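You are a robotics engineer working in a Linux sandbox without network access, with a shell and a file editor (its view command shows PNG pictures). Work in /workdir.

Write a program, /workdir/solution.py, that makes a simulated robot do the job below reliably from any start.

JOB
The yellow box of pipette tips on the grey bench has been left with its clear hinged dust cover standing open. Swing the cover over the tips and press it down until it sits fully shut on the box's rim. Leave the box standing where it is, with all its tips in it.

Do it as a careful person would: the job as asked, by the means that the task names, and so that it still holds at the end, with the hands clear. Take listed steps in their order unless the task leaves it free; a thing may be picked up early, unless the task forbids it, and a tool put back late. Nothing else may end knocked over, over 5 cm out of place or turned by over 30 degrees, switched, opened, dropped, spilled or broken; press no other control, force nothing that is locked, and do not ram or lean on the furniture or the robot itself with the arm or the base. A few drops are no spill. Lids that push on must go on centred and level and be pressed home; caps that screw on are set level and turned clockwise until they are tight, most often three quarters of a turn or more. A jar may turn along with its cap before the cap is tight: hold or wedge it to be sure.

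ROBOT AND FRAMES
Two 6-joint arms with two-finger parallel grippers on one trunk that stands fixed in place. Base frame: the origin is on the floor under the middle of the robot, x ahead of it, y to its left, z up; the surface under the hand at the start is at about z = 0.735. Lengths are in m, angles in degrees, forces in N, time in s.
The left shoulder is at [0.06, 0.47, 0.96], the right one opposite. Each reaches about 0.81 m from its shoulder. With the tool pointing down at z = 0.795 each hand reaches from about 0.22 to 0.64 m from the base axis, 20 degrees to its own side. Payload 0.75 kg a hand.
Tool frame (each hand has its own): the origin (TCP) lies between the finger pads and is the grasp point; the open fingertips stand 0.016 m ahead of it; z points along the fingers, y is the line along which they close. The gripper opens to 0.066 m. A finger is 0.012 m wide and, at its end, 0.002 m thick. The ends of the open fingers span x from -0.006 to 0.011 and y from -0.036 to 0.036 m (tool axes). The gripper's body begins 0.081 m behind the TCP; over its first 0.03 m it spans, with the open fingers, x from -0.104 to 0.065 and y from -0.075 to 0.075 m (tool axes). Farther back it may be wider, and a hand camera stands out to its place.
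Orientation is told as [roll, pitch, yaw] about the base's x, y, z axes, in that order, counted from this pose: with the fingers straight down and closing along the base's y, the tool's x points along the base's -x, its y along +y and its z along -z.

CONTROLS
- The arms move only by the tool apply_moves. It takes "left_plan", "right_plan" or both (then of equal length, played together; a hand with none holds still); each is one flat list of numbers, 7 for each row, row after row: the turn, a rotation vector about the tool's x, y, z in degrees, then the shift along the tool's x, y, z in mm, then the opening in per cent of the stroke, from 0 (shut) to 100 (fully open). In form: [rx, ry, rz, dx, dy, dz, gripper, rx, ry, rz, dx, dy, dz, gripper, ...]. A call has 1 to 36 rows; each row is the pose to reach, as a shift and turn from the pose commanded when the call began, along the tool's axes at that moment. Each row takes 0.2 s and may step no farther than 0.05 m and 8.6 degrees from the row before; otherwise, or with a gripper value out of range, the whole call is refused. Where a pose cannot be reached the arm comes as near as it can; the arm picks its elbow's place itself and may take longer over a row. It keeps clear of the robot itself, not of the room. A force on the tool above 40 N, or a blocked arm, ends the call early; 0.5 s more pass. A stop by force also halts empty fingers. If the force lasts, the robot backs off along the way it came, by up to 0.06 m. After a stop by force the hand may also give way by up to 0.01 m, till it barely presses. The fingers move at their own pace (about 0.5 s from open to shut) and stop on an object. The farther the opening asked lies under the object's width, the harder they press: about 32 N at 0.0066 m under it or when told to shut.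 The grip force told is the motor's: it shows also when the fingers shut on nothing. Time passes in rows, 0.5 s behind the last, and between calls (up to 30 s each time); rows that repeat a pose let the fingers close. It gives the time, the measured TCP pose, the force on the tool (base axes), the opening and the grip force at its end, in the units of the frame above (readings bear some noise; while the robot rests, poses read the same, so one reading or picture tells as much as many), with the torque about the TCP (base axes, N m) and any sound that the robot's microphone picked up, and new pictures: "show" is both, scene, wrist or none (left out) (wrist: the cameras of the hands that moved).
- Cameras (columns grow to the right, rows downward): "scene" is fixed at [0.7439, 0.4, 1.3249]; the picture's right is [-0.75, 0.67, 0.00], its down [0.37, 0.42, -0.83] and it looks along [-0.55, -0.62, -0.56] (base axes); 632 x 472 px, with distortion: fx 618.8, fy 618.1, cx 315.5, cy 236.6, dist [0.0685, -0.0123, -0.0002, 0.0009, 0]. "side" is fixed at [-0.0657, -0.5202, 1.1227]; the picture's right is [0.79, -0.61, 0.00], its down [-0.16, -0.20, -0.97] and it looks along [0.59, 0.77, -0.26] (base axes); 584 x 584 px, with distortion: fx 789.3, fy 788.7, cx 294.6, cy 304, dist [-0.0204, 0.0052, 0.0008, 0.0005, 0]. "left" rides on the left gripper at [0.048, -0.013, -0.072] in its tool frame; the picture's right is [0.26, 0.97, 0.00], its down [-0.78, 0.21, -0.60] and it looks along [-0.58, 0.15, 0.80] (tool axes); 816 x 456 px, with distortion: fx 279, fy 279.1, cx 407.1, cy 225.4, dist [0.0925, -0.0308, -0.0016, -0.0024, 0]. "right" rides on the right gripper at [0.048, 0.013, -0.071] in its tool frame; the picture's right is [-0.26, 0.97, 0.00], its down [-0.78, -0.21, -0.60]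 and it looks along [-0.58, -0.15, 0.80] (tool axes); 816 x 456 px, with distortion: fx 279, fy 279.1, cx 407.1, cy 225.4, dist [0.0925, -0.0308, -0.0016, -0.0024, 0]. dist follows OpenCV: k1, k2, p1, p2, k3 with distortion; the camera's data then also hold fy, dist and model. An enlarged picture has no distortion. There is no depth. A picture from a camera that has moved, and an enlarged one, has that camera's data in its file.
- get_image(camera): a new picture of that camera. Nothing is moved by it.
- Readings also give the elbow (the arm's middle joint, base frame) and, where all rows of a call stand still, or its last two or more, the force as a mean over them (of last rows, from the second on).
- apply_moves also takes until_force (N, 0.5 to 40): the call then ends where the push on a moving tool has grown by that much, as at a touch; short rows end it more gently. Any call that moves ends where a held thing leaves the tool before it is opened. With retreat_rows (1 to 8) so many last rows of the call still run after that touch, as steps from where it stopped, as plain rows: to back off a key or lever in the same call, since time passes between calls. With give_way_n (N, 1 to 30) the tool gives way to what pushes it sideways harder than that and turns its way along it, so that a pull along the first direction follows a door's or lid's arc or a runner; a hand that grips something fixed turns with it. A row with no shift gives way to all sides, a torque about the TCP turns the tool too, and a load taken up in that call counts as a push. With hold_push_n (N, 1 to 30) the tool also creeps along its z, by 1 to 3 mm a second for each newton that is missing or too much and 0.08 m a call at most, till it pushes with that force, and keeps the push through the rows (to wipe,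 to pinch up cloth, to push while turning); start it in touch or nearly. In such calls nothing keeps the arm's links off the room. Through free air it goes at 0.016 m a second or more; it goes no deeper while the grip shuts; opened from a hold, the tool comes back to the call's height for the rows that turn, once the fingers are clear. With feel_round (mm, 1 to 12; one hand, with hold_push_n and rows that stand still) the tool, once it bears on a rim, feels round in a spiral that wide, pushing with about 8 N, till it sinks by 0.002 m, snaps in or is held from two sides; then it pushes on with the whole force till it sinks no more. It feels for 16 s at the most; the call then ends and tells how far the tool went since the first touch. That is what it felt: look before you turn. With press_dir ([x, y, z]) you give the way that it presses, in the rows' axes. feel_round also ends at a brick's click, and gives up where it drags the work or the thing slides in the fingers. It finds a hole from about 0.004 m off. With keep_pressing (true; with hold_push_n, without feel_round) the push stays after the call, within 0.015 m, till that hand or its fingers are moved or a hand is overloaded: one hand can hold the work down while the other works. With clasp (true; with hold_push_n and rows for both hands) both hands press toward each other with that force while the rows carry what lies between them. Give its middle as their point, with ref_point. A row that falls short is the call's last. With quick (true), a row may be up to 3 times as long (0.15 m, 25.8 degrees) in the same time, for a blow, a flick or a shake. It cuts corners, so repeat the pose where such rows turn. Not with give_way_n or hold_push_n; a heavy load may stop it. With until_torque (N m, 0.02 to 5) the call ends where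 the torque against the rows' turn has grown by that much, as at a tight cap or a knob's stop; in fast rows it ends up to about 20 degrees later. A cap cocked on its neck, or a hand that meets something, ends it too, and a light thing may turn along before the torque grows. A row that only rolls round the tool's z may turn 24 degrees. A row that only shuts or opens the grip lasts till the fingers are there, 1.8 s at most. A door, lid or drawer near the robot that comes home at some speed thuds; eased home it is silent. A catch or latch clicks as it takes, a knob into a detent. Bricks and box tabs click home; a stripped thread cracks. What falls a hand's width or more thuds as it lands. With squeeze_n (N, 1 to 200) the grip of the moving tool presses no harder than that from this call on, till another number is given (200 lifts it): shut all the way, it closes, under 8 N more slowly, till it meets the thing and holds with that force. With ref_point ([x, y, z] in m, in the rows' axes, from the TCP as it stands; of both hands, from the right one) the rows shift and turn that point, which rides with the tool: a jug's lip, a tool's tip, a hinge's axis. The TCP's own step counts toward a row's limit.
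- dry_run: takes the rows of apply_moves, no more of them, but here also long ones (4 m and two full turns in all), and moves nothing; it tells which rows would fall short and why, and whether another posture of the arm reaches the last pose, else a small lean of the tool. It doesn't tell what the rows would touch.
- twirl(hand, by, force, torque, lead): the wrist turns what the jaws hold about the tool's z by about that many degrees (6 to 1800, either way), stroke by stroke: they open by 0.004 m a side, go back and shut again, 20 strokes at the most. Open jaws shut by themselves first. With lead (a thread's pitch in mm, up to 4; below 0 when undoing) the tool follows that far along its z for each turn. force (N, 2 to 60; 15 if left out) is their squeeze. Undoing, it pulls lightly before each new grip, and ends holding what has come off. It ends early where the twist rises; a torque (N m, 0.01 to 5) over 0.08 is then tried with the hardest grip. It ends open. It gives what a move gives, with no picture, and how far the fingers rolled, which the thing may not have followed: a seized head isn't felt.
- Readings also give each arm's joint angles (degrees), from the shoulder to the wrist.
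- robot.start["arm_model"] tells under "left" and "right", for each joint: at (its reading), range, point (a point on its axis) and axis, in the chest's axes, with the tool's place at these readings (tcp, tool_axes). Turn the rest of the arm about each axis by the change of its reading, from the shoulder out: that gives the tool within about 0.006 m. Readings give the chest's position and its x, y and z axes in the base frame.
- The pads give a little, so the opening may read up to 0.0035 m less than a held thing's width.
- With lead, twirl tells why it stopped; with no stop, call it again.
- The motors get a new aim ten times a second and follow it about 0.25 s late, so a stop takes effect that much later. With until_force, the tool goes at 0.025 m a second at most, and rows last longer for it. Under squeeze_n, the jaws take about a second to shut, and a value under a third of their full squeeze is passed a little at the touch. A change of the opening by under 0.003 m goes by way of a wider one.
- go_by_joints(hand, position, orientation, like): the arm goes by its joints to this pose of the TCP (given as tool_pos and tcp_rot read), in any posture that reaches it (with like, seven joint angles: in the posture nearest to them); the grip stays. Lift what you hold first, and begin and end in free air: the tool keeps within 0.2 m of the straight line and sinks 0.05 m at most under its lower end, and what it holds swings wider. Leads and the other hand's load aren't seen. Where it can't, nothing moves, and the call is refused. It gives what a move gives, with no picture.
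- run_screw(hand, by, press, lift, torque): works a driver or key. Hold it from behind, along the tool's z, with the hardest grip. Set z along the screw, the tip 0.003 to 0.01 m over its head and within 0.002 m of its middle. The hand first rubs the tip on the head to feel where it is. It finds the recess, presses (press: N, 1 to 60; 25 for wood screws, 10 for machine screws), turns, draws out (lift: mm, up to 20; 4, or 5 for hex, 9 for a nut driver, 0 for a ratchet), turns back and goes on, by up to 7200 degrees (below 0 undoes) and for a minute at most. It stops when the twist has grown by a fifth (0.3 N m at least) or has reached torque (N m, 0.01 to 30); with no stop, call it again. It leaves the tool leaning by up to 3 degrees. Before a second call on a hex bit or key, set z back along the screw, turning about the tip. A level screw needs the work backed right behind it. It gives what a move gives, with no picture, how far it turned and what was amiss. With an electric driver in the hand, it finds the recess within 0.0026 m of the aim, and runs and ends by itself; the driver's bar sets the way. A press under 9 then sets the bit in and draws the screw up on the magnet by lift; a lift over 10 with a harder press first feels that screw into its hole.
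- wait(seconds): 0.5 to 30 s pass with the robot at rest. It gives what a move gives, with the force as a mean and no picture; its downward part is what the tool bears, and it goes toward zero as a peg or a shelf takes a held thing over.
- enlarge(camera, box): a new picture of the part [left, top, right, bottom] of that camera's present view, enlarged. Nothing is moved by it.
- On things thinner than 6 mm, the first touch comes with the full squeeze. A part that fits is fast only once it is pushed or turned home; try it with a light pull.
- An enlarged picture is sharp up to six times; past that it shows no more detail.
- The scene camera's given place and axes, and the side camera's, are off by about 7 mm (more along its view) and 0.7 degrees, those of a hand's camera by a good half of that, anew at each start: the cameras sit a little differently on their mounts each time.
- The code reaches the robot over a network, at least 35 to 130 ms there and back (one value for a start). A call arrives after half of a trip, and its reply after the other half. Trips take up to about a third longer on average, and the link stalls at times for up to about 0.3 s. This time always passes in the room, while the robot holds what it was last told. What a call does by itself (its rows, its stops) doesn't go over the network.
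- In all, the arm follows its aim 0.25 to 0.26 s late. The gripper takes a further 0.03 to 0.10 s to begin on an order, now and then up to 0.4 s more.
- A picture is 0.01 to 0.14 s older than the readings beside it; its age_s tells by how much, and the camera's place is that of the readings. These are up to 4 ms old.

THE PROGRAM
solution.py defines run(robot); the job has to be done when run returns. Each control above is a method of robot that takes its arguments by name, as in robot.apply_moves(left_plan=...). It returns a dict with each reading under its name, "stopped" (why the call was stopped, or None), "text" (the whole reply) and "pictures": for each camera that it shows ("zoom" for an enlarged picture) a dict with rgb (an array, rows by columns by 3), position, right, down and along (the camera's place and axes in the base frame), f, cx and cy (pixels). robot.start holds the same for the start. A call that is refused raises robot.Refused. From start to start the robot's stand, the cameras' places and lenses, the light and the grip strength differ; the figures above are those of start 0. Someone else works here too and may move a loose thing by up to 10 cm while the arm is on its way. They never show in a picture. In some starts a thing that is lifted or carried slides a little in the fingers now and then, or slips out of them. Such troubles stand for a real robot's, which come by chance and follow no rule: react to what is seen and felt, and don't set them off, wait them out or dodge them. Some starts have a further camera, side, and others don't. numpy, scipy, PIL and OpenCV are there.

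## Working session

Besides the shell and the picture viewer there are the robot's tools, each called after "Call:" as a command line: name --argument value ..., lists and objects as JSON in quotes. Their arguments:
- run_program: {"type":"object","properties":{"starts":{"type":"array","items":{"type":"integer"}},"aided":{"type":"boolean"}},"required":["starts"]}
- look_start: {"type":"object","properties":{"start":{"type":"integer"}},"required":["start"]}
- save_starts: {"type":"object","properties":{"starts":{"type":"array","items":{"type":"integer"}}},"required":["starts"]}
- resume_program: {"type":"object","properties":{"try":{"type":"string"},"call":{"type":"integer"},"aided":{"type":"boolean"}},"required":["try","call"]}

Start 0 reads:
time_s: 0.0
left_tool_pos: [0.3228, 0.147, 1.0119]
left_tcp_rot: [0.7, 0.5, 0.0]
left_ft_force: [0.2, -0.8, -0.3]
left_torque: [0.05, 0.05, 0.02]
left_finger_gap: 0.0662
left_grasp_force: 0.0
left_joint angles: [50.9, 12.0, 0.0, 83.7, 0.0, 85.2, 50.8]
left_elbow: [0.134, 0.373, 1.2407]
right_tool_pos: [0.33, -0.129, 1.0234]
right_tcp_rot: [-0.6, 0.5, 0.0]
right_ft_force: [1.0, -0.2, 0.7]
right_torque: [0.02, -0.06, -0.01]
right_finger_gap: 0.0658
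right_grasp_force: 0.0
right_joint angles: [51.6, 15.5, 0.0, 76.4, 0.1, 88.9, 51.6]
right_elbow: [0.1441, -0.3639, 1.2354]
chest position: [-0.0001, -0.0002, 0.96]
chest axes: [[1.0, 0.0, 0.0], [0.0, 1.0, 0.0], [0.0, 0.0, 1.0]]
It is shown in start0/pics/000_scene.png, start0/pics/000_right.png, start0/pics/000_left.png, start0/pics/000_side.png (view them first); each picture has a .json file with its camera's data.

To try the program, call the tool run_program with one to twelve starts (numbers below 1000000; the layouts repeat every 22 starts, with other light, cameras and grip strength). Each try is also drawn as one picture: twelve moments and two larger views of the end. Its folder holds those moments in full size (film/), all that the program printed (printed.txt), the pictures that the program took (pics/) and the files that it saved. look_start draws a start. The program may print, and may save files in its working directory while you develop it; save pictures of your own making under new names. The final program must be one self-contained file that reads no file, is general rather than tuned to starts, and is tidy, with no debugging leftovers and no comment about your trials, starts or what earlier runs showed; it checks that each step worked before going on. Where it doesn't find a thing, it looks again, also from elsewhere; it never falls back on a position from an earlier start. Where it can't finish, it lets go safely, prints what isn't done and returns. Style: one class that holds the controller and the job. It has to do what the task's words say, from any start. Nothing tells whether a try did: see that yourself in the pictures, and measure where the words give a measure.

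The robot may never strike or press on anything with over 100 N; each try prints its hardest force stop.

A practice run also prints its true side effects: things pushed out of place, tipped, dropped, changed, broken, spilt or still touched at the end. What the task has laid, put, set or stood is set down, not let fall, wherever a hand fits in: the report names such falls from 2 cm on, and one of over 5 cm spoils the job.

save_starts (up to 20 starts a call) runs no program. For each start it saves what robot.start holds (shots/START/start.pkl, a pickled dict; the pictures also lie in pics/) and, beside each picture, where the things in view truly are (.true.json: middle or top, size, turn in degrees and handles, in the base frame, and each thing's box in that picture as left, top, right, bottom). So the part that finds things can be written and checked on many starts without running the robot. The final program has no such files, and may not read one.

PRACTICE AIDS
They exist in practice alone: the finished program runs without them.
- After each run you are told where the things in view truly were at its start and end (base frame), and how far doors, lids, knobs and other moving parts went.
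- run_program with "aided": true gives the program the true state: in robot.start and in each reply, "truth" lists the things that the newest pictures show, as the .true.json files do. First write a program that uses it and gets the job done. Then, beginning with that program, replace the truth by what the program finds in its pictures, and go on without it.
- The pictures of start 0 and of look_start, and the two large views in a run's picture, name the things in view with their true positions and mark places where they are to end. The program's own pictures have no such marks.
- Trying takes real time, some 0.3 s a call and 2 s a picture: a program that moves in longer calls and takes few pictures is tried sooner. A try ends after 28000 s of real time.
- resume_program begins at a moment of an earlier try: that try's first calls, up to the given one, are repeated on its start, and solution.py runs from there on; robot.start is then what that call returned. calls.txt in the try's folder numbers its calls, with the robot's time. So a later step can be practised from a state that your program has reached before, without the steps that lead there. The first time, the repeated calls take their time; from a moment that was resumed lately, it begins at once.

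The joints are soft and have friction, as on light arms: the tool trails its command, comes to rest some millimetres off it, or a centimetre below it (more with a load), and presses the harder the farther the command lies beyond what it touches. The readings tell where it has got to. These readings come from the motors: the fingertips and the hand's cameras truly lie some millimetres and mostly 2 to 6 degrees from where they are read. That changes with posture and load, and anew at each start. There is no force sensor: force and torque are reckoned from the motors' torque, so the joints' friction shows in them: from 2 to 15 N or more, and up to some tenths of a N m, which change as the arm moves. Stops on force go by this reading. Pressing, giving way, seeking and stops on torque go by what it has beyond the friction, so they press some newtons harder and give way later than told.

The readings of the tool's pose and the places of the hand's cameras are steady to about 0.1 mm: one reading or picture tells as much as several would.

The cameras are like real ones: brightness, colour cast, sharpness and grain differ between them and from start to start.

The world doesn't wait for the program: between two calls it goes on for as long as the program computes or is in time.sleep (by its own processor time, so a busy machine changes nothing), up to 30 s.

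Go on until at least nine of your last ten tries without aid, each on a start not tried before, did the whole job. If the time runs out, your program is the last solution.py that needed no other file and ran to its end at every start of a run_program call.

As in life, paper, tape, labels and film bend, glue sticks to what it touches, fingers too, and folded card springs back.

```bash
cd /workdir; ls -laR . | head -50; cat start0/pics/*.json
```

```text
.:
total 16
drwxr-xr-x  4 agent agent 4096 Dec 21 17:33 .
drwxr-xr-x 22 root  root  4096 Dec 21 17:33 ..
drwxr-xr-x  2 agent agent 4096 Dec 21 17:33 pics
drwxr-xr-x  3 agent agent 4096 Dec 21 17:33 start0

./pics:
total 8
drwxr-xr-x 2 agent agent 4096 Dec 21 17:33 .
drwxr-xr-x 4 agent agent 4096 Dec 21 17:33 ..

./start0:
total 12
drwxr-xr-x 3 agent agent 4096 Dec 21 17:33 .
drwxr-xr-x 4 agent agent 4096 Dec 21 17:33 ..
drwxr-xr-x 2 agent agent 4096 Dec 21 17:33 pics

./start0/pics:
total 1608
drwxr-xr-x 2 agent agent   4096 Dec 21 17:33 .
drwxr-xr-x 3 agent agent   4096 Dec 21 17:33 ..
-rw-r--r-- 1 agent agent    278 Jan  1  1970 000_left.json
-rw-r--r-- 1 agent agent 419067 Jan  1  1970 000_left.png
-rw-r--r-- 1 agent agent    281 Jan  1  1970 000_right.json
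-rw-r--r-- 1 agent agent 424436 Jan  1  1970 000_right.png
-rw-r--r-- 1 agent agent    273 Jan  1  1970 000_scene.json
-rw-r--r-- 1 agent agent 376018 Jan  1  1970 000_scene.png
-rw-r--r-- 1 agent agent    278 Jan  1  1970 000_side.json
-rw-r--r-- 1 agent agent 396082 Jan  1  1970 000_side.png
{"position": [0.2744, 0.1331, 1.0847], "right": [-0.2559, 0.9666, 0.0148], "down": [0.7798, 0.1973, 0.5942], "along": [0.5714, 0.1637, -0.8041], "f": 279.0, "cx": 407.1, "cy": 225.4, "fy": 279.1, "dist": [0.0925, -0.0308, -0.0016, -0.0024, 0], "model": "radial", "age_s": 0.031}{"position": [0.2835, -0.1164, 1.0941], "right": [0.2547, 0.9669, -0.0101], "down": [0.7802, -0.1993, 0.5929], "along": [0.5713, -0.1589, -0.8052], "f": 279.0, "cx": 407.1, "cy": 225.4, "fy": 279.1, "dist": [0.0925, -0.0308, -0.0016, -0.0024, 0], "model": "radial", "age_s": 0.026}{"position": [0.7439, 0.4, 1.3249], "right": [-0.7452, 0.6669, 0.0], "down": [0.3723, 0.416, -0.8297], "along": [-0.5533, -0.6182, -0.5583], "f": 618.8, "cx": 315.5, "cy": 236.6, "fy": 618.1, "dist": [0.0685, -0.0123, -0.0002, 0.0009, 0], "model": "radial", "age_s": 0.044}{"position": [-0.0657, -0.5202, 1.1227], "right": [0.7929, -0.6093, 0.0], "down": [-0.1571, -0.2045, -0.9662], "along": [0.5887, 0.7661, -0.2579], "f": 789.3, "cx": 294.6, "cy": 304.0, "fy": 788.7, "dist": [-0.0204, 0.0052, 0.0008, 0.0005, 0], "model": "radial", "age_s": 0.035}
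```

View /workdir/start0/pics/000_scene.png

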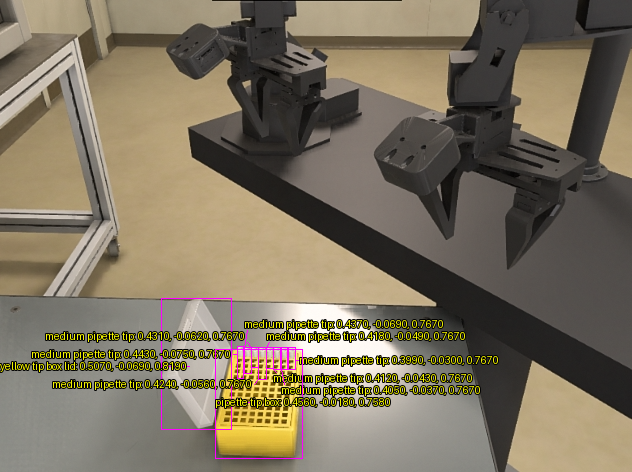

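View /workdir/start0/pics/000_right.png

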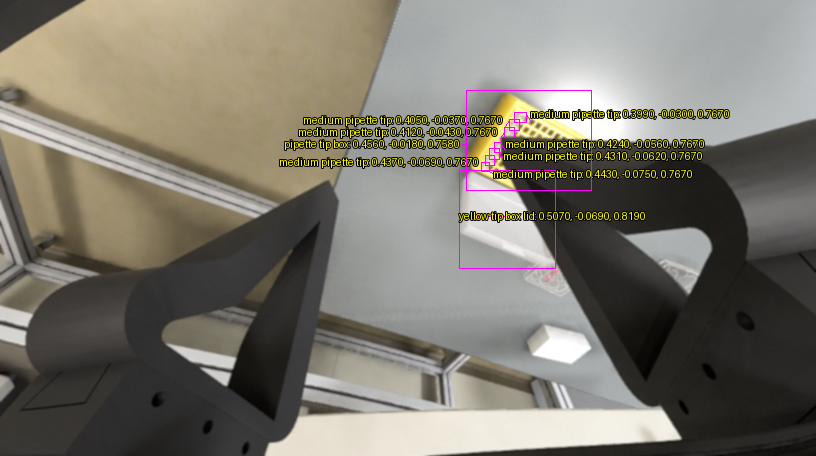

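View /workdir/start0/pics/000_left.png

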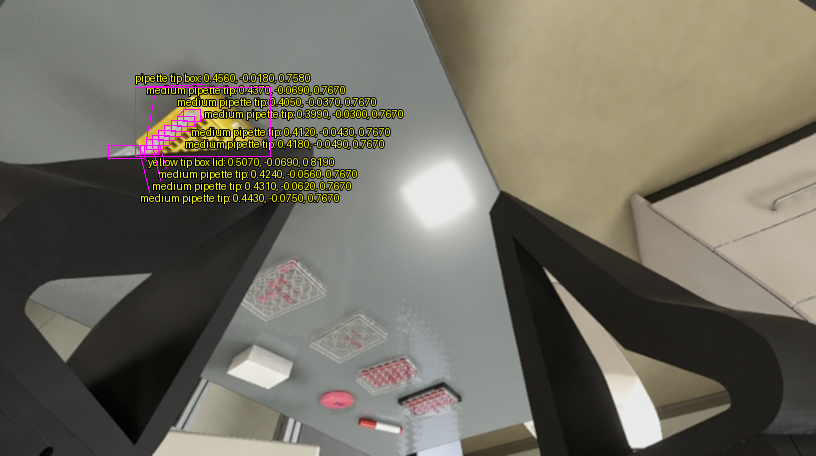

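View /workdir/start0/pics/000_side.png

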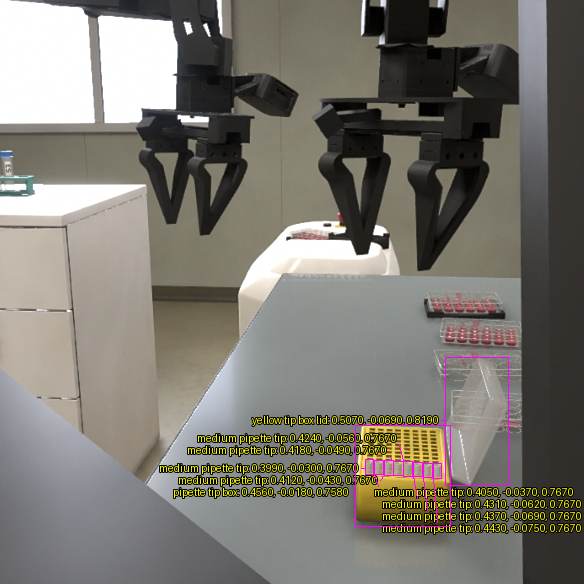

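Call:
save_starts --starts '[0,1,2,3,4,5,6,7,8,9,10,11,12,13,14,15,16,17,18,19]'

```text
shots/0: start.pkl, pics/000_scene.true.json, pics/000_right.true.json, pics/000_left.true.json, pics/000_side.true.json
shots/1: start.pkl, pics/000_scene.true.json, pics/000_right.true.json, pics/000_left.true.json, pics/000_side.true.json
shots/2: start.pkl, pics/000_scene.true.json, pics/000_right.true.json, pics/000_left.true.json, pics/000_side.true.json
shots/3: start.pkl, pics/000_scene.true.json, pics/000_right.true.json, pics/000_left.true.json, pics/000_side.true.json
shots/4: start.pkl, pics/000_scene.true.json, pics/000_right.true.json, pics/000_left.true.json, pics/000_side.true.json
shots/5: start.pkl, pics/000_scene.true.json, pics/000_right.true.json, pics/000_left.true.json, pics/000_side.true.json
shots/6: start.pkl, pics/000_scene.true.json, pics/000_right.true.json, pics/000_left.true.json, pics/000_side.true.json
shots/7: start.pkl, pics/000_scene.true.json, pics/000_right.true.json, pics/000_left.true.json, pics/000_side.true.json
shots/8: start.pkl, pics/000_scene.true.json, pics/000_right.true.json, pics/000_left.true.json, pics/000_side.true.json
shots/9: start.pkl, pics/000_scene.true.json, pics/000_right.true.json, pics/000_left.true.json, pics/000_side.true.json
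shots/10: start.pkl, pics/000_scene.true.json, pics/000_right.true.json, pics/000_left.true.json, pics/000_side.true.json
shots/11: start.pkl, pics/000_scene.true.json, pics/000_right.true.json, pics/000_left.true.json, pics/000_side.true.json
shots/12: start.pkl, pics/000_scene.true.json, pics/000_right.true.json, pics/000_left.true.json, pics/000_side.true.json
shots/13: start.pkl, pics/000_scene.true.json, pics/000_right.true.json, pics/000_left.true.json, pics/000_side.true.json
shots/14: start.pkl, pics/000_scene.true.json, pics/000_right.true.json, pics/000_left.true.json, pics/000_side.true.json
shots/15: start.pkl, pics/000_scene.true.json, pics/000_right.true.json, pics/000_left.true.json, pics/000_side.true.json
shots/16: start.pkl, pics/000_scene.true.json, pics/000_right.true.json, pics/000_left.true.json, pics/000_side.true.json
shots/17: start.pkl, pics/000_scene.true.json, pics/000_right.true.json, pics/000_left.true.json, pics/000_side.true.json
shots/18: start.pkl, pics/000_scene.true.json, pics/000_right.true.json, pics/000_left.true.json, pics/000_side.true.json
shots/19: start.pkl, pics/000_scene.true.json, pics/000_right.true.json, pics/000_left.true.json, pics/000_side.true.json
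```

```bash
cd /workdir; ls -R shots | head -40; ls pics | head; nproc; free -g; python3 -c "import cv2,scipy,numpy,sys;print(cv2.__version__,scipy.__version__,numpy.__version__,sys.version)"; pip list 2>/dev/null
```

```text
shots:
0
1
10
11
12
13
14
15
16
17
18
19
2
3
4
5
6
7
8
9

shots/0:
pics
start.pkl

shots/0/pics:
000_left.json
000_left.png
000_left.true.json
000_right.json
000_right.png
000_right.true.json
000_scene.json
000_scene.png
000_scene.true.json
000_side.json
000_side.png
000_side.true.json

2
               total        used        free      shared  buff/cache   available
Mem:               3           0           3           0           0           3
Swap:              0           0           0
4.12.0 1.16.1 2.3.5 3.13.15 (main, Aug  5 2026, 12:25:43) [GCC 15.3.0]
```

Call:
save_starts --starts '[20,21,22,23,24,25,26,27,28,29,30,31,32,33,34,35,36,37,38,39]'

```text
shots/20: start.pkl, pics/000_scene.true.json, pics/000_right.true.json, pics/000_left.true.json, pics/000_side.true.json
shots/21: start.pkl, pics/000_scene.true.json, pics/000_right.true.json, pics/000_left.true.json, pics/000_side.true.json
shots/22: start.pkl, pics/000_scene.true.json, pics/000_right.true.json, pics/000_left.true.json, pics/000_side.true.json
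shots/23: start.pkl, pics/000_scene.true.json, pics/000_right.true.json, pics/000_left.true.json, pics/000_side.true.json
shots/24: start.pkl, pics/000_scene.true.json, pics/000_right.true.json, pics/000_left.true.json, pics/000_side.true.json
shots/25: start.pkl, pics/000_scene.true.json, pics/000_right.true.json, pics/000_left.true.json, pics/000_side.true.json
shots/26: start.pkl, pics/000_scene.true.json, pics/000_right.true.json, pics/000_left.true.json, pics/000_side.true.json
shots/27: start.pkl, pics/000_scene.true.json, pics/000_right.true.json, pics/000_left.true.json, pics/000_side.true.json
shots/28: start.pkl, pics/000_scene.true.json, pics/000_right.true.json, pics/000_left.true.json, pics/000_side.true.json
shots/29: start.pkl, pics/000_scene.true.json, pics/000_right.true.json, pics/000_left.true.json, pics/000_side.true.json
shots/30: start.pkl, pics/000_scene.true.json, pics/000_right.true.json, pics/000_left.true.json, pics/000_side.true.json
shots/31: start.pkl, pics/000_scene.true.json, pics/000_right.true.json, pics/000_left.true.json, pics/000_side.true.json
shots/32: start.pkl, pics/000_scene.true.json, pics/000_right.true.json, pics/000_left.true.json, pics/000_side.true.json
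shots/33: start.pkl, pics/000_scene.true.json, pics/000_right.true.json, pics/000_left.true.json, pics/000_side.true.json
shots/34: start.pkl, pics/000_scene.true.json, pics/000_right.true.json, pics/000_left.true.json, pics/000_side.true.json
shots/35: start.pkl, pics/000_scene.true.json, pics/000_right.true.json, pics/000_left.true.json, pics/000_side.true.json
shots/36: start.pkl, pics/000_scene.true.json, pics/000_right.true.json, pics/000_left.true.json, pics/000_side.true.json
shots/37: start.pkl, pics/000_scene.true.json, pics/000_right.true.json, pics/000_left.true.json, pics/000_side.true.json
shots/38: start.pkl, pics/000_scene.true.json, pics/000_right.true.json, pics/000_left.true.json, pics/000_side.true.json
shots/39: start.pkl, pics/000_scene.true.json, pics/000_right.true.json, pics/000_left.true.json, pics/000_side.true.json
```

```bash
cd /workdir; cat shots/0/pics/000_scene.true.json; echo; python3 -c "
import pickle,pprint
s=pickle.load(open('shots/0/start.pkl','rb'))
for k,v in s.items():
    if k=='pictures':
        for c,p in v.items(): print(c,{a:(b.shape if a=='rgb' else b) for a,b in p.items()})
    else: print(k, ':', v)
"
```

```text
{"time_s": 0.0, "things": [{"name": "yellow tip box lid", "centre": [0.507, -0.069, 0.819], "handles": [[0.511, -0.073, 0.867]], "moves": "turns", "axis": [0.71, 0.71, 0.0], "pivot": [0.487, -0.049, 0.781], "now": 110.5, "shut_open": [0.0, 125.0], "box": [161, 298, 231, 429]}, {"name": "medium pipette tip", "centre": [0.412, -0.043, 0.767], "size": [0.008, 0.008, 0.05], "yaw": -135.0, "tilt": 0, "foot_top_z": [0.742, 0.792], "box": [273, 347, 280, 369]}, {"name": "medium pipette tip", "centre": [0.418, -0.049, 0.767], "size": [0.008, 0.008, 0.05], "yaw": -135.0, "tilt": 0, "foot_top_z": [0.742, 0.792], "box": [266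, 347, 273, 368]}, {"name": "medium pipette tip", "centre": [0.405, -0.037, 0.767], "size": [0.008, 0.008, 0.05], "yaw": -135.0, "tilt": 0, "foot_top_z": [0.742, 0.792], "box": [281, 347, 287, 369]}, {"name": "medium pipette tip", "centre": [0.424, -0.056, 0.767], "size": [0.008, 0.008, 0.05], "yaw": -135.0, "tilt": 0, "foot_top_z": [0.742, 0.792], "box": [258, 347, 266, 379]}, {"name": "medium pipette tip", "centre": [0.399, -0.03, 0.767], "size": [0.008, 0.008, 0.05], "yaw": -135.0, "tilt": 0, "foot_top_z": [0.742, 0.792], "box": [288, 347, 295, 369]}, {"name": "medium pipette tip", "centre": [0.431, -0.062, 0.767], "size": [0.008, 0.008, 0.05], "yaw": -135.0, "tilt": 0, "foot_top_z": [0.742, 0.792], "box": [251, 347, 258, 367]}, {"name": "medium pipette tip", "centre": [0.437, -0.069, 0.767], "size": [0.008, 0.008, 0.05], "yaw": -135.0, "tilt": 0, "foot_top_z": [0.742, 0.792], "box": [244, 347, 251, 373]}, {"name": "medium pipette tip", "centre": [0.443, -0.075, 0.767], "size": [0.008, 0.008, 0.05], "yaw": -135.0, "tilt": 0, "foot_top_z": [0.742, 0.792], "box": [237, 346, 243, 378]}, {"name": "pipette tip box", "centre": [0.456, -0.018, 0.758], "size": [0.122, 0.086, 0.046], "yaw": -135.0, "tilt": 0, "foot_top_z": [0.735, 0.781], "box": [215, 349, 302, 458]}]}
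stopped : None
text : time_s: 0.0
left_tool_pos: [0.3228, 0.147, 1.0119]
left_tcp_rot: [0.7, 0.5, 0.0]
left_ft_force: [0.2, -0.8, -0.3]
left_torque: [0.05, 0.05, 0.02]
left_finger_gap: 0.0662
left_grasp_force: 0.0
left_joint angles: [50.9, 12.0, 0.0, 83.7, 0.0, 85.2, 50.8]
left_elbow: [0.134, 0.373, 1.2407]
right_tool_pos: [0.33, -0.129, 1.0234]
right_tcp_rot: [-0.6, 0.5, 0.0]
right_ft_force: [1.0, -0.2, 0.7]
right_torque: [0.02, -0.06, -0.01]
right_finger_gap: 0.0658
right_grasp_force: 0.0
right_joint angles: [51.6, 15.5, 0.0, 76.4, 0.1, 88.9, 51.6]
right_elbow: [0.1441, -0.3639, 1.2354]
chest position: [-0.0001, -0.0002, 0.96]
chest axes: [[1.0, 0.0, 0.0], [0.0, 1.0, 0.0], [0.0, 0.0, 1.0]]
time_s : 0.0
left_tool_pos : [0.3228, 0.147, 1.0119]
left_tcp_rot : [0.7, 0.5, 0.0]
left_ft_force : [0.2, -0.8, -0.3]
left_torque : [0.05, 0.05, 0.02]
left_finger_gap : 0.0662
left_grasp_force : 0.0
left_joint angles : [50.9, 12.0, 0.0, 83.7, 0.0, 85.2, 50.8]
left_elbow : [0.134, 0.373, 1.2407]
right_tool_pos : [0.33, -0.129, 1.0234]
right_tcp_rot : [-0.6, 0.5, 0.0]
right_ft_force : [1.0, -0.2, 0.7]
right_torque : [0.02, -0.06, -0.01]
right_finger_gap : 0.0658
right_grasp_force : 0.0
right_joint angles : [51.6, 15.5, 0.0, 76.4, 0.1, 88.9, 51.6]
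right_elbow : [0.1441, -0.3639, 1.2354]
chest position : [-0.0001, -0.0002, 0.96]
chest axes : [[1.0, 0.0, 0.0], [0.0, 1.0, 0.0], [0.0, 0.0, 1.0]]
scene {'position': array([0.7439, 0.4   , 1.3249]), 'right': array([-0.7452,  0.6669,  0.    ]), 'down': array([ 0.3723,  0.416 , -0.8297]), 'along': array([-0.5533, -0.6182, -0.5583]), 'f': 618.8, 'cx': 315.5, 'cy': 236.6, 'fy': 618.1, 'dist': array([ 0.0685, -0.0123, -0.0002,  0.0009,  0.    ]), 'model': 'radial', 'age_s': 0.044, 'rgb': (472, 632, 3)}
right {'position': array([ 0.2835, -0.1164,  1.0941]), 'right': array([ 0.2547,  0.9669, -0.0101]), 'down': array([ 0.7802, -0.1993,  0.5929]), 'along': array([ 0.5713, -0.1589, -0.8052]), 'f': 279.0, 'cx': 407.1, 'cy': 225.4, 'fy': 279.1, 'dist': array([ 0.0925, -0.0308, -0.0016, -0.0024,  0.    ]), 'model': 'radial', 'age_s': 0.026, 'rgb': (456, 816, 3)}
left {'position': array([0.2744, 0.1331, 1.0847]), 'right': array([-0.2559,  0.9666,  0.0148]), 'down': array([0.7798, 0.1973, 0.5942]), 'along': array([ 0.5714,  0.1637, -0.8041]), 'f': 279.0, 'cx': 407.1, 'cy': 225.4, 'fy': 279.1, 'dist': array([ 0.0925, -0.0308, -0.0016, -0.0024,  0.    ]), 'model': 'radial', 'age_s': 0.031, 'rgb': (456, 816, 3)}
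side {'position': array([-0.0657, -0.5202,  1.1227]), 'right': array([ 0.7929, -0.6093,  0.    ]), 'down': array([-0.1571, -0.2045, -0.9662]), 'along': array([ 0.5887,  0.7661, -0.2579]), 'f': 789.3, 'cx': 294.6, 'cy': 304.0, 'fy': 788.7, 'dist': array([-0.0204,  0.0052,  0.0008,  0.0005,  0.    ]), 'model': 'radial', 'age_s': 0.035, 'rgb': (584, 584, 3)}
arm_model : {'left': {'at': [50.92, 12.0, 0.0, 83.65, -0.03, 85.19, 50.84], 'range': [[-175.0, 175.0], [-104.0, 70.0], [0.0, 0.0], [2.0, 178.0], [-175.0, 175.0], [-105.0, 126.0], [-175.0, 175.0]], 'point': [[0.06, 0.47, -0.048], [0.06, 0.47, 0.0], [0.06, 0.47, 0.0], [0.136, 0.3764, 0.2811], [0.2615, 0.2219, 0.2614], [0.3242, 0.1446, 0.2515], [0.3233, 0.1459, 0.1468]], 'axis': [[0.0, 0.0, -1.0], [0.7763, 0.6304, 0.0], [0.0, 0.0, 0.0], [0.7763, 0.6304, 0.0], [-0.6274, 0.7725, 0.0985], [0.7763, 0.6304, 0.0006], [0.0089, -0.0118, 0.9999]], 'slides': [False, False, False, False, False, False, False], 'tcp': [0.3225, 0.147, 0.0518], 'tool_axes': [[-1.0, 0.0007, 0.0081], [0.0007, 0.9999, 0.0118], [-0.0081, 0.0118, -0.9999]]}, 'right': {'at': [51.63, 15.52, 0.0, 76.38, 0.05, 88.89, 51.56], 'range': [[-175.0, 175.0], [-104.0, 70.0], [0.0, 0.0], [2.0, 178.0], [-175.0, 175.0], [-105.0, 126.0], [-175.0, 175.0]], 'point': [[0.06, -0.47, -0.0481], [0.06, -0.47, 0.0], [0.06, -0.47, 0.0], [0.1454, -0.3621, 0.2731], [0.2695, -0.2054, 0.2665], [0.3316, -0.127, 0.2632], [0.3306, -0.1281, 0.1585]], 'axis': [[0.0, 0.0, 1.0], [-0.784, 0.6208, 0.0], [0.0, 0.0, 0.0], [-0.784, 0.6208, 0.0], [0.6204, 0.7836, -0.0331], [-0.784, 0.6208, 0.001], [-0.0093, -0.0102, -0.9999]], 'slides': [False, False, False, False, False, False, False], 'tcp': [0.3298, -0.1291, 0.0635], 'tool_axes': [[-1.0, -0.0004, 0.0085], [-0.0005, 0.9999, -0.0101], [-0.0085, -0.0102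, -0.9999]]}}
```

```bash
cd /workdir; cat > tab.py <<'E'
import json,pickle,glob,numpy as np
for i in range(40):
    s=pickle.load(open(f'shots/{i}/start.pkl','rb'))
    th={}
    ntip=0
    for f in glob.glob(f'shots/{i}/pics/*.true.json'):
        t=json.load(open(f))['things']
        ntip=max(ntip,sum('pipette tip'in x['name'] and 'box' not in x['name'] for x in t))
        for x in t: th[x['name']]=x
    b=th.get('pipette tip box'); l=th.get('yellow tip box lid')
    print(i,list(s['pictures']),b and (b['centre'],b['size'],b['yaw']),l and (l['pivot'],l['axis'],l['now'],l['handles']),ntip,[k for k in th if 'tip' not in k], s['left_tool_pos'],s['right_tool_pos'], np.round(s['pictures']['scene']['position'],2))
E
python3 tab.py
python3 -c "
import pickle,cv2,numpy as np
for cam in ['scene','side','left','right']:
  ims=[]
  for i in range(22):
    s=pickle.load(open(f'shots/{i}/start.pkl','rb'))
    p=s['pictures'].get(cam)
    im=cv2.resize(p['rgb'],(400,300)) if p else np.zeros((300,400,3),np.uint8)
    im=im[:,:,::-1].copy(); cv2.putText(im,str(i),(5,25),0,0.9,(0,0,255),2)
    ims.append(im)
  while len(ims)<25: ims.append(np.zeros_like(ims[0]))
  cv2.imwrite(f'm_{cam}.png',np.vstack([np.hstack(ims[r*5:r*5+5]) for r in range(5)]))
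"
```

```text
0 ['scene', 'right', 'left', 'side'] ([0.456, -0.018, 0.758], [0.122, 0.086, 0.046], -135.0) ([0.487, -0.049, 0.781], [0.71, 0.71, 0.0], 110.5, [[0.511, -0.073, 0.867]]) 8 [] [0.3228, 0.147, 1.0119] [0.33, -0.129, 1.0234] [0.74 0.4  1.32]
1 ['scene', 'right', 'left', 'side'] ([0.421, 0.088, 0.758], [0.122, 0.086, 0.046], -135.0) ([0.452, 0.057, 0.781], [0.71, 0.71, 0.0], 110.5, [[0.476, 0.033, 0.867]]) 8 ['plate lid', 'cracked plate'] [0.3896, 0.264, 1.0558] [0.3513, -0.043, 0.9709] [0.05 0.41 1.45]
2 ['scene', 'right', 'left', 'side'] ([0.456, 0.053, 0.758], [0.122, 0.086, 0.046], -135.0) ([0.487, 0.022, 0.781], [0.71, 0.71, 0.0], 110.5, [[0.511, -0.002, 0.867]]) 8 ['plate lid', 'cracked plate'] [0.3632, 0.2079, 1.0207] [0.2756, -0.0888, 1.0854] [0.79 0.32 1.38]
3 ['scene', 'right', 'left', 'side'] ([0.456, -0.018, 0.758], [0.122, 0.086, 0.046], -135.0) ([0.487, -0.049, 0.781], [0.71, 0.71, 0.0], 110.5, [[0.511, -0.073, 0.867]]) 8 [] [0.2775, 0.0856, 1.0839] [0.3022, -0.1845, 1.1036] [0.91 0.48 1.64]
4 ['scene', 'right', 'left', 'side'] ([0.421, 0.088, 0.758], [0.122, 0.086, 0.046], -135.0) ([0.452, 0.057, 0.781], [0.71, 0.71, 0.0], 110.5, [[0.476, 0.033, 0.867]]) 8 ['plate lid', 'cracked plate'] [0.3442, 0.2377, 1.0468] [0.2836, -0.0604, 1.0585] [0.75 0.47 1.28]
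5 ['scene', 'right', 'left', 'side'] ([0.456, 0.053, 0.758], [0.122, 0.086, 0.046], -135.0) ([0.487, 0.022, 0.781], [0.71, 0.71, 0.0], 110.5, [[0.511, -0.002, 0.867]]) 8 ['plate lid'] [0.3207, 0.1508, 1.017] [0.3338, -0.117, 1.0111] [ 0.71 -0.31  1.42]
6 ['scene', 'right', 'left', 'side'] ([0.456, -0.018, 0.758], [0.122, 0.086, 0.046], -135.0) ([0.487, -0.049, 0.781], [0.71, 0.71, 0.0], 110.5, [[0.511, -0.073, 0.867]]) 8 [] [0.3275, 0.1363, 1.0432] [0.2623, -0.1236, 1.0695] [ 0.72 -0.44  1.35]
7 ['scene', 'right', 'left', 'side'] ([0.421, 0.088, 0.758], [0.122, 0.086, 0.046], -135.0) ([0.452, 0.057, 0.781], [0.71, 0.71, 0.0], 110.5, [[0.476, 0.033, 0.867]]) 8 ['plate lid', 'cracked plate'] [0.356, 0.2206, 1.0568] [0.351, -0.0457, 0.9997] [ 0.57 -0.43  1.31]
8 ['scene', 'right', 'left', 'side'] ([0.456, 0.053, 0.758], [0.122, 0.086, 0.046], -135.0) ([0.487, 0.022, 0.781], [0.71, 0.71, 0.0], 110.5, [[0.511, -0.002, 0.867]]) 8 ['plate lid', 'cracked plate'] [0.3812, 0.2563, 1.0661] [0.3452, -0.0762, 0.972] [0.95 0.41 1.72]
9 ['scene', 'right', 'left', 'side'] ([0.456, -0.018, 0.758], [0.122, 0.086, 0.046], -135.0) ([0.487, -0.049, 0.781], [0.71, 0.71, 0.0], 110.5, [[0.511, -0.073, 0.867]]) 8 [] [0.332, 0.1245, 1.0259] [0.3064, -0.1781, 1.0771] [0.75 0.21 1.44]
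10 ['scene', 'right', 'left', 'side'] ([0.421, 0.088, 0.758], [0.122, 0.086, 0.046], -135.0) ([0.452, 0.057, 0.781], [0.71, 0.71, 0.0], 110.5, [[0.476, 0.033, 0.867]]) 8 ['plate lid'] [0.3347, 0.251, 1.0492] [0.3427, -0.0883, 1.0206] [0.66 0.48 1.37]
11 ['scene', 'right', 'left', 'side'] ([0.456, 0.053, 0.758], [0.122, 0.086, 0.046], -135.0) ([0.487, 0.022, 0.781], [0.71, 0.71, 0.0], 110.5, [[0.511, -0.002, 0.867]]) 8 ['plate lid', 'cracked plate'] [0.3624, 0.209, 1.0347] [0.3485, -0.6873, 0.966] [-0.08  0.24  1.61]
12 ['scene', 'right', 'left', 'side'] ([0.421, 0.088, 0.758], [0.122, 0.086, 0.046], -135.0) ([0.452, 0.057, 0.781], [0.71, 0.71, 0.0], 110.5, [[0.476, 0.033, 0.867]]) 8 ['plate lid', 'cracked plate', 'six-well plate'] [0.4301, 0.348, 1.0023] [0.3516, -0.0406, 0.9941] [0.71 0.34 1.51]
13 ['scene', 'right', 'left', 'side'] ([0.456, 0.053, 0.758], [0.122, 0.086, 0.046], -135.0) ([0.487, 0.022, 0.781], [0.71, 0.71, 0.0], 110.5, [[0.511, -0.002, 0.867]]) 8 [] [0.3147, 0.1639, 1.0728] [0.3409, -0.0932, 1.0365] [0.73 0.45 1.32]
14 ['scene', 'right', 'left', 'side'] ([0.421, 0.088, 0.758], [0.122, 0.086, 0.046], -135.0) ([0.452, 0.057, 0.781], [0.71, 0.71, 0.0], 110.5, [[0.476, 0.033, 0.867]]) 8 ['plate lid', 'cracked plate', 'six-well plate'] [0.4413, 0.3029, 1.0316] [0.3441, -0.0825, 1.0079] [-0.01  0.4   1.44]
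15 ['scene', 'right', 'left', 'side'] ([0.456, 0.053, 0.758], [0.122, 0.086, 0.046], -135.0) ([0.487, 0.022, 0.781], [0.71, 0.71, 0.0], 110.5, [[0.511, -0.002, 0.867]]) 8 [] [0.2964, 0.1935, 1.1036] [0.3425, -0.0904, 1.0085] [0.75 0.43 1.33]
16 ['scene', 'right', 'left', 'side'] ([0.456, 0.053, 0.758], [0.122, 0.086, 0.046], -135.0) ([0.487, 0.022, 0.781], [0.71, 0.71, 0.0], 110.5, [[0.511, -0.002, 0.867]]) 8 [] [0.3028, 0.1844, 1.0769] [0.2755, -0.092, 1.0893] [0.76 0.41 1.32]
17 ['scene', 'right', 'left', 'side'] ([0.456, 0.053, 0.758], [0.122, 0.086, 0.046], -135.0) ([0.487, 0.022, 0.781], [0.71, 0.71, 0.0], 110.5, [[0.511, -0.002, 0.867]]) 8 ['plate lid', 'cracked plate'] [0.301, 0.1871, 1.1008] [0.3426, -0.0879, 0.9724] [0.82 0.38 1.3 ]
18 ['scene', 'right', 'left', 'side'] ([0.456, 0.053, 0.758], [0.122, 0.086, 0.046], -135.0) ([0.487, 0.022, 0.781], [0.71, 0.71, 0.0], 110.5, [[0.511, -0.002, 0.867]]) 8 [] [0.3029, 0.184, 1.0759] [0.2823, -0.067, 1.0478] [0.25 0.54 1.39]
19 ['scene', 'right', 'left', 'side'] ([0.456, 0.053, 0.758], [0.122, 0.086, 0.046], -135.0) ([0.487, 0.022, 0.781], [0.71, 0.71, 0.0], 110.5, [[0.511, -0.002, 0.867]]) 8 ['plate lid', 'cracked plate'] [0.3992, 0.2507, 0.9985] [0.3449, -0.0803, 0.9991] [-0.05  0.42  1.32]
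20 ['scene', 'right', 'left', 'side'] ([0.456, 0.053, 0.758], [0.122, 0.086, 0.046], -135.0) ([0.487, 0.022, 0.781], [0.71, 0.71, 0.0], 110.5, [[0.511, -0.002, 0.867]]) 8 ['plate lid', 'cracked plate'] [0.3708, 0.1933, 1.007] [0.3494, -0.6871, 0.9666] [-0.13  0.32  1.5 ]
21 ['scene', 'right', 'left', 'side'] ([0.456, 0.053, 0.758], [0.122, 0.086, 0.046], -135.0) ([0.487, 0.022, 0.781], [0.71, 0.71, 0.0], 110.5, [[0.511, -0.002, 0.867]]) 8 ['plate lid'] [0.3443, 0.2382, 1.0206] [0.3376, -0.104, 1.0133] [0.82 0.37 1.32]
22 ['scene', 'right', 'left', 'side'] ([0.456, -0.018, 0.758], [0.122, 0.086, 0.046], -135.0) ([0.487, -0.049, 0.781], [0.71, 0.71, 0.0], 110.5, [[0.511, -0.073, 0.867]]) 8 ['plate lid'] [0.3266, 0.1374, 1.0066] [0.3043, -0.1817, 1.0797] [ 0.62 -0.53  1.32]
23 ['scene', 'right', 'left', 'side'] ([0.421, 0.088, 0.758], [0.122, 0.086, 0.046], -135.0) ([0.452, 0.057, 0.781], [0.71, 0.71, 0.0], 110.5, [[0.476, 0.033, 0.867]]) 8 ['plate lid', 'cracked plate'] [0.3475, 0.2337, 1.0691] [0.3516, -0.0444, 1.0271] [0.03 0.37 1.48]
24 ['scene', 'right', 'left', 'side'] ([0.456, 0.053, 0.758], [0.122, 0.086, 0.046], -135.0) ([0.487, 0.022, 0.781], [0.71, 0.71, 0.0], 110.5, [[0.511, -0.002, 0.867]]) 8 [] [0.3448, 0.2374, 1.0724] [0.3334, -0.1198, 1.0495] [0.72 0.23 1.49]
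25 ['scene', 'right', 'left', 'side'] ([0.456, -0.018, 0.758], [0.122, 0.086, 0.046], -135.0) ([0.487, -0.049, 0.781], [0.71, 0.71, 0.0], 110.5, [[0.511, -0.073, 0.867]]) 8 [] [0.2774, 0.0863, 1.0902] [0.3613, -0.2109, 1.029] [0.61 0.48 1.33]
26 ['scene', 'right', 'left', 'side'] ([0.421, 0.088, 0.758], [0.122, 0.086, 0.046], -135.0) ([0.452, 0.057, 0.781], [0.71, 0.71, 0.0], 110.5, [[0.476, 0.033, 0.867]]) 8 ['plate lid', 'cracked plate'] [0.3529, 0.2788, 1.037] [0.279, -0.0794, 1.0616] [-0.06  0.44  1.35]
27 ['scene', 'right', 'left', 'side'] ([0.456, 0.053, 0.758], [0.122, 0.086, 0.046], -135.0) ([0.487, 0.022, 0.781], [0.71, 0.71, 0.0], 110.5, [[0.511, -0.002, 0.867]]) 8 ['plate lid', 'cracked plate'] [0.366, 0.2031, 1.05] [0.3438, -0.0819, 0.9724] [0.69 0.3  1.48]
28 ['scene', 'right', 'left', 'side'] ([0.456, -0.018, 0.758], [0.122, 0.086, 0.046], -135.0) ([0.487, -0.049, 0.781], [0.71, 0.71, 0.0], 110.5, [[0.511, -0.073, 0.867]]) 8 ['plate lid', 'cracked plate'] [0.3904, 0.1497, 0.9727] [0.3171, -0.1588, 1.0818] [0.77 0.29 1.4 ]
29 ['scene', 'right', 'left', 'side'] ([0.421, 0.088, 0.758], [0.122, 0.086, 0.046], -135.0) ([0.452, 0.057, 0.781], [0.71, 0.71, 0.0], 110.5, [[0.476, 0.033, 0.867]]) 8 ['plate lid', 'cracked plate'] [0.2986, 0.1908, 1.1014] [0.3443, -0.0802, 0.9723] [0.26 0.6  1.36]
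30 ['scene', 'right', 'left', 'side'] ([0.456, 0.053, 0.758], [0.122, 0.086, 0.046], -135.0) ([0.487, 0.022, 0.781], [0.71, 0.71, 0.0], 110.5, [[0.511, -0.002, 0.867]]) 8 [] [0.356, 0.2198, 1.0681] [0.3289, -0.1317, 1.0233] [0.39 0.63 1.28]
31 ['scene', 'right', 'left', 'side'] ([0.456, -0.018, 0.758], [0.122, 0.086, 0.046], -135.0) ([0.487, -0.049, 0.781], [0.71, 0.71, 0.0], 110.5, [[0.511, -0.073, 0.867]]) 8 [] [0.3382, 0.1067, 1.0382] [0.3722, -0.1908, 1.0176] [ 0.04 -0.39  1.45]
32 ['scene', 'right', 'left', 'side'] ([0.421, 0.088, 0.758], [0.122, 0.086, 0.046], -135.0) ([0.452, 0.057, 0.781], [0.71, 0.71, 0.0], 110.5, [[0.476, 0.033, 0.867]]) 8 [] [0.3975, 0.3162, 1.096] [0.2853, -0.0507, 1.0493] [0.8  0.45 1.36]
33 ['scene', 'right', 'left', 'side'] ([0.456, 0.053, 0.758], [0.122, 0.086, 0.046], -135.0) ([0.487, 0.022, 0.781], [0.71, 0.71, 0.0], 110.5, [[0.511, -0.002, 0.867]]) 8 [] [0.3142, 0.1638, 1.048] [0.3368, -0.1088, 1.016] [0.72 0.49 1.28]
34 ['scene', 'right', 'left', 'side'] ([0.421, 0.088, 0.758], [0.122, 0.086, 0.046], -135.0) ([0.452, 0.057, 0.781], [0.71, 0.71, 0.0], 110.5, [[0.476, 0.033, 0.867]]) 8 ['plate lid', 'cracked plate'] [0.3615, 0.2098, 1.0494] [0.3467, -0.0707, 0.9725] [-0.01  0.4   1.43]
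35 ['scene', 'right', 'left', 'side'] ([0.456, 0.053, 0.758], [0.122, 0.086, 0.046], -135.0) ([0.487, 0.022, 0.781], [0.71, 0.71, 0.0], 110.5, [[0.511, -0.002, 0.867]]) 8 [] [0.2599, 0.1299, 1.0943] [0.3429, -0.087, 1.0057] [0.61 0.54 1.32]
36 ['scene', 'right', 'left', 'side'] ([0.421, 0.088, 0.758], [0.122, 0.086, 0.046], -135.0) ([0.452, 0.057, 0.781], [0.71, 0.71, 0.0], 110.5, [[0.476, 0.033, 0.867]]) 8 [] [0.3389, 0.2447, 1.0871] [0.2848, -0.053, 1.0424] [-0.09  0.37  1.39]
37 ['scene', 'right', 'left', 'side'] ([0.456, 0.053, 0.758], [0.122, 0.086, 0.046], -135.0) ([0.487, 0.022, 0.781], [0.71, 0.71, 0.0], 110.5, [[0.511, -0.002, 0.867]]) 8 ['plate lid', 'cracked plate'] [0.3554, 0.2205, 1.0319] [0.3289, -0.131, 1.0058] [0.06 0.38 1.46]
38 ['scene', 'right', 'left', 'side'] ([0.456, 0.053, 0.758], [0.122, 0.086, 0.046], -135.0) ([0.487, 0.022, 0.781], [0.71, 0.71, 0.0], 110.5, [[0.511, -0.002, 0.867]]) 8 ['plate lid', 'cracked plate'] [0.3225, 0.1466, 1.0019] [0.2723, -0.1006, 1.0689] [0.7  0.27 1.48]
39 ['scene', 'right', 'left', 'side'] ([0.456, 0.053, 0.758], [0.122, 0.086, 0.046], -135.0) ([0.487, 0.022, 0.781], [0.71, 0.71, 0.0], 110.5, [[0.511, -0.002, 0.867]]) 8 ['plate lid', 'cracked plate'] [0.3823, 0.1688, 0.9721] [0.3441, -0.083, 1.0207] [0.85 0.34 1.3 ]
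```

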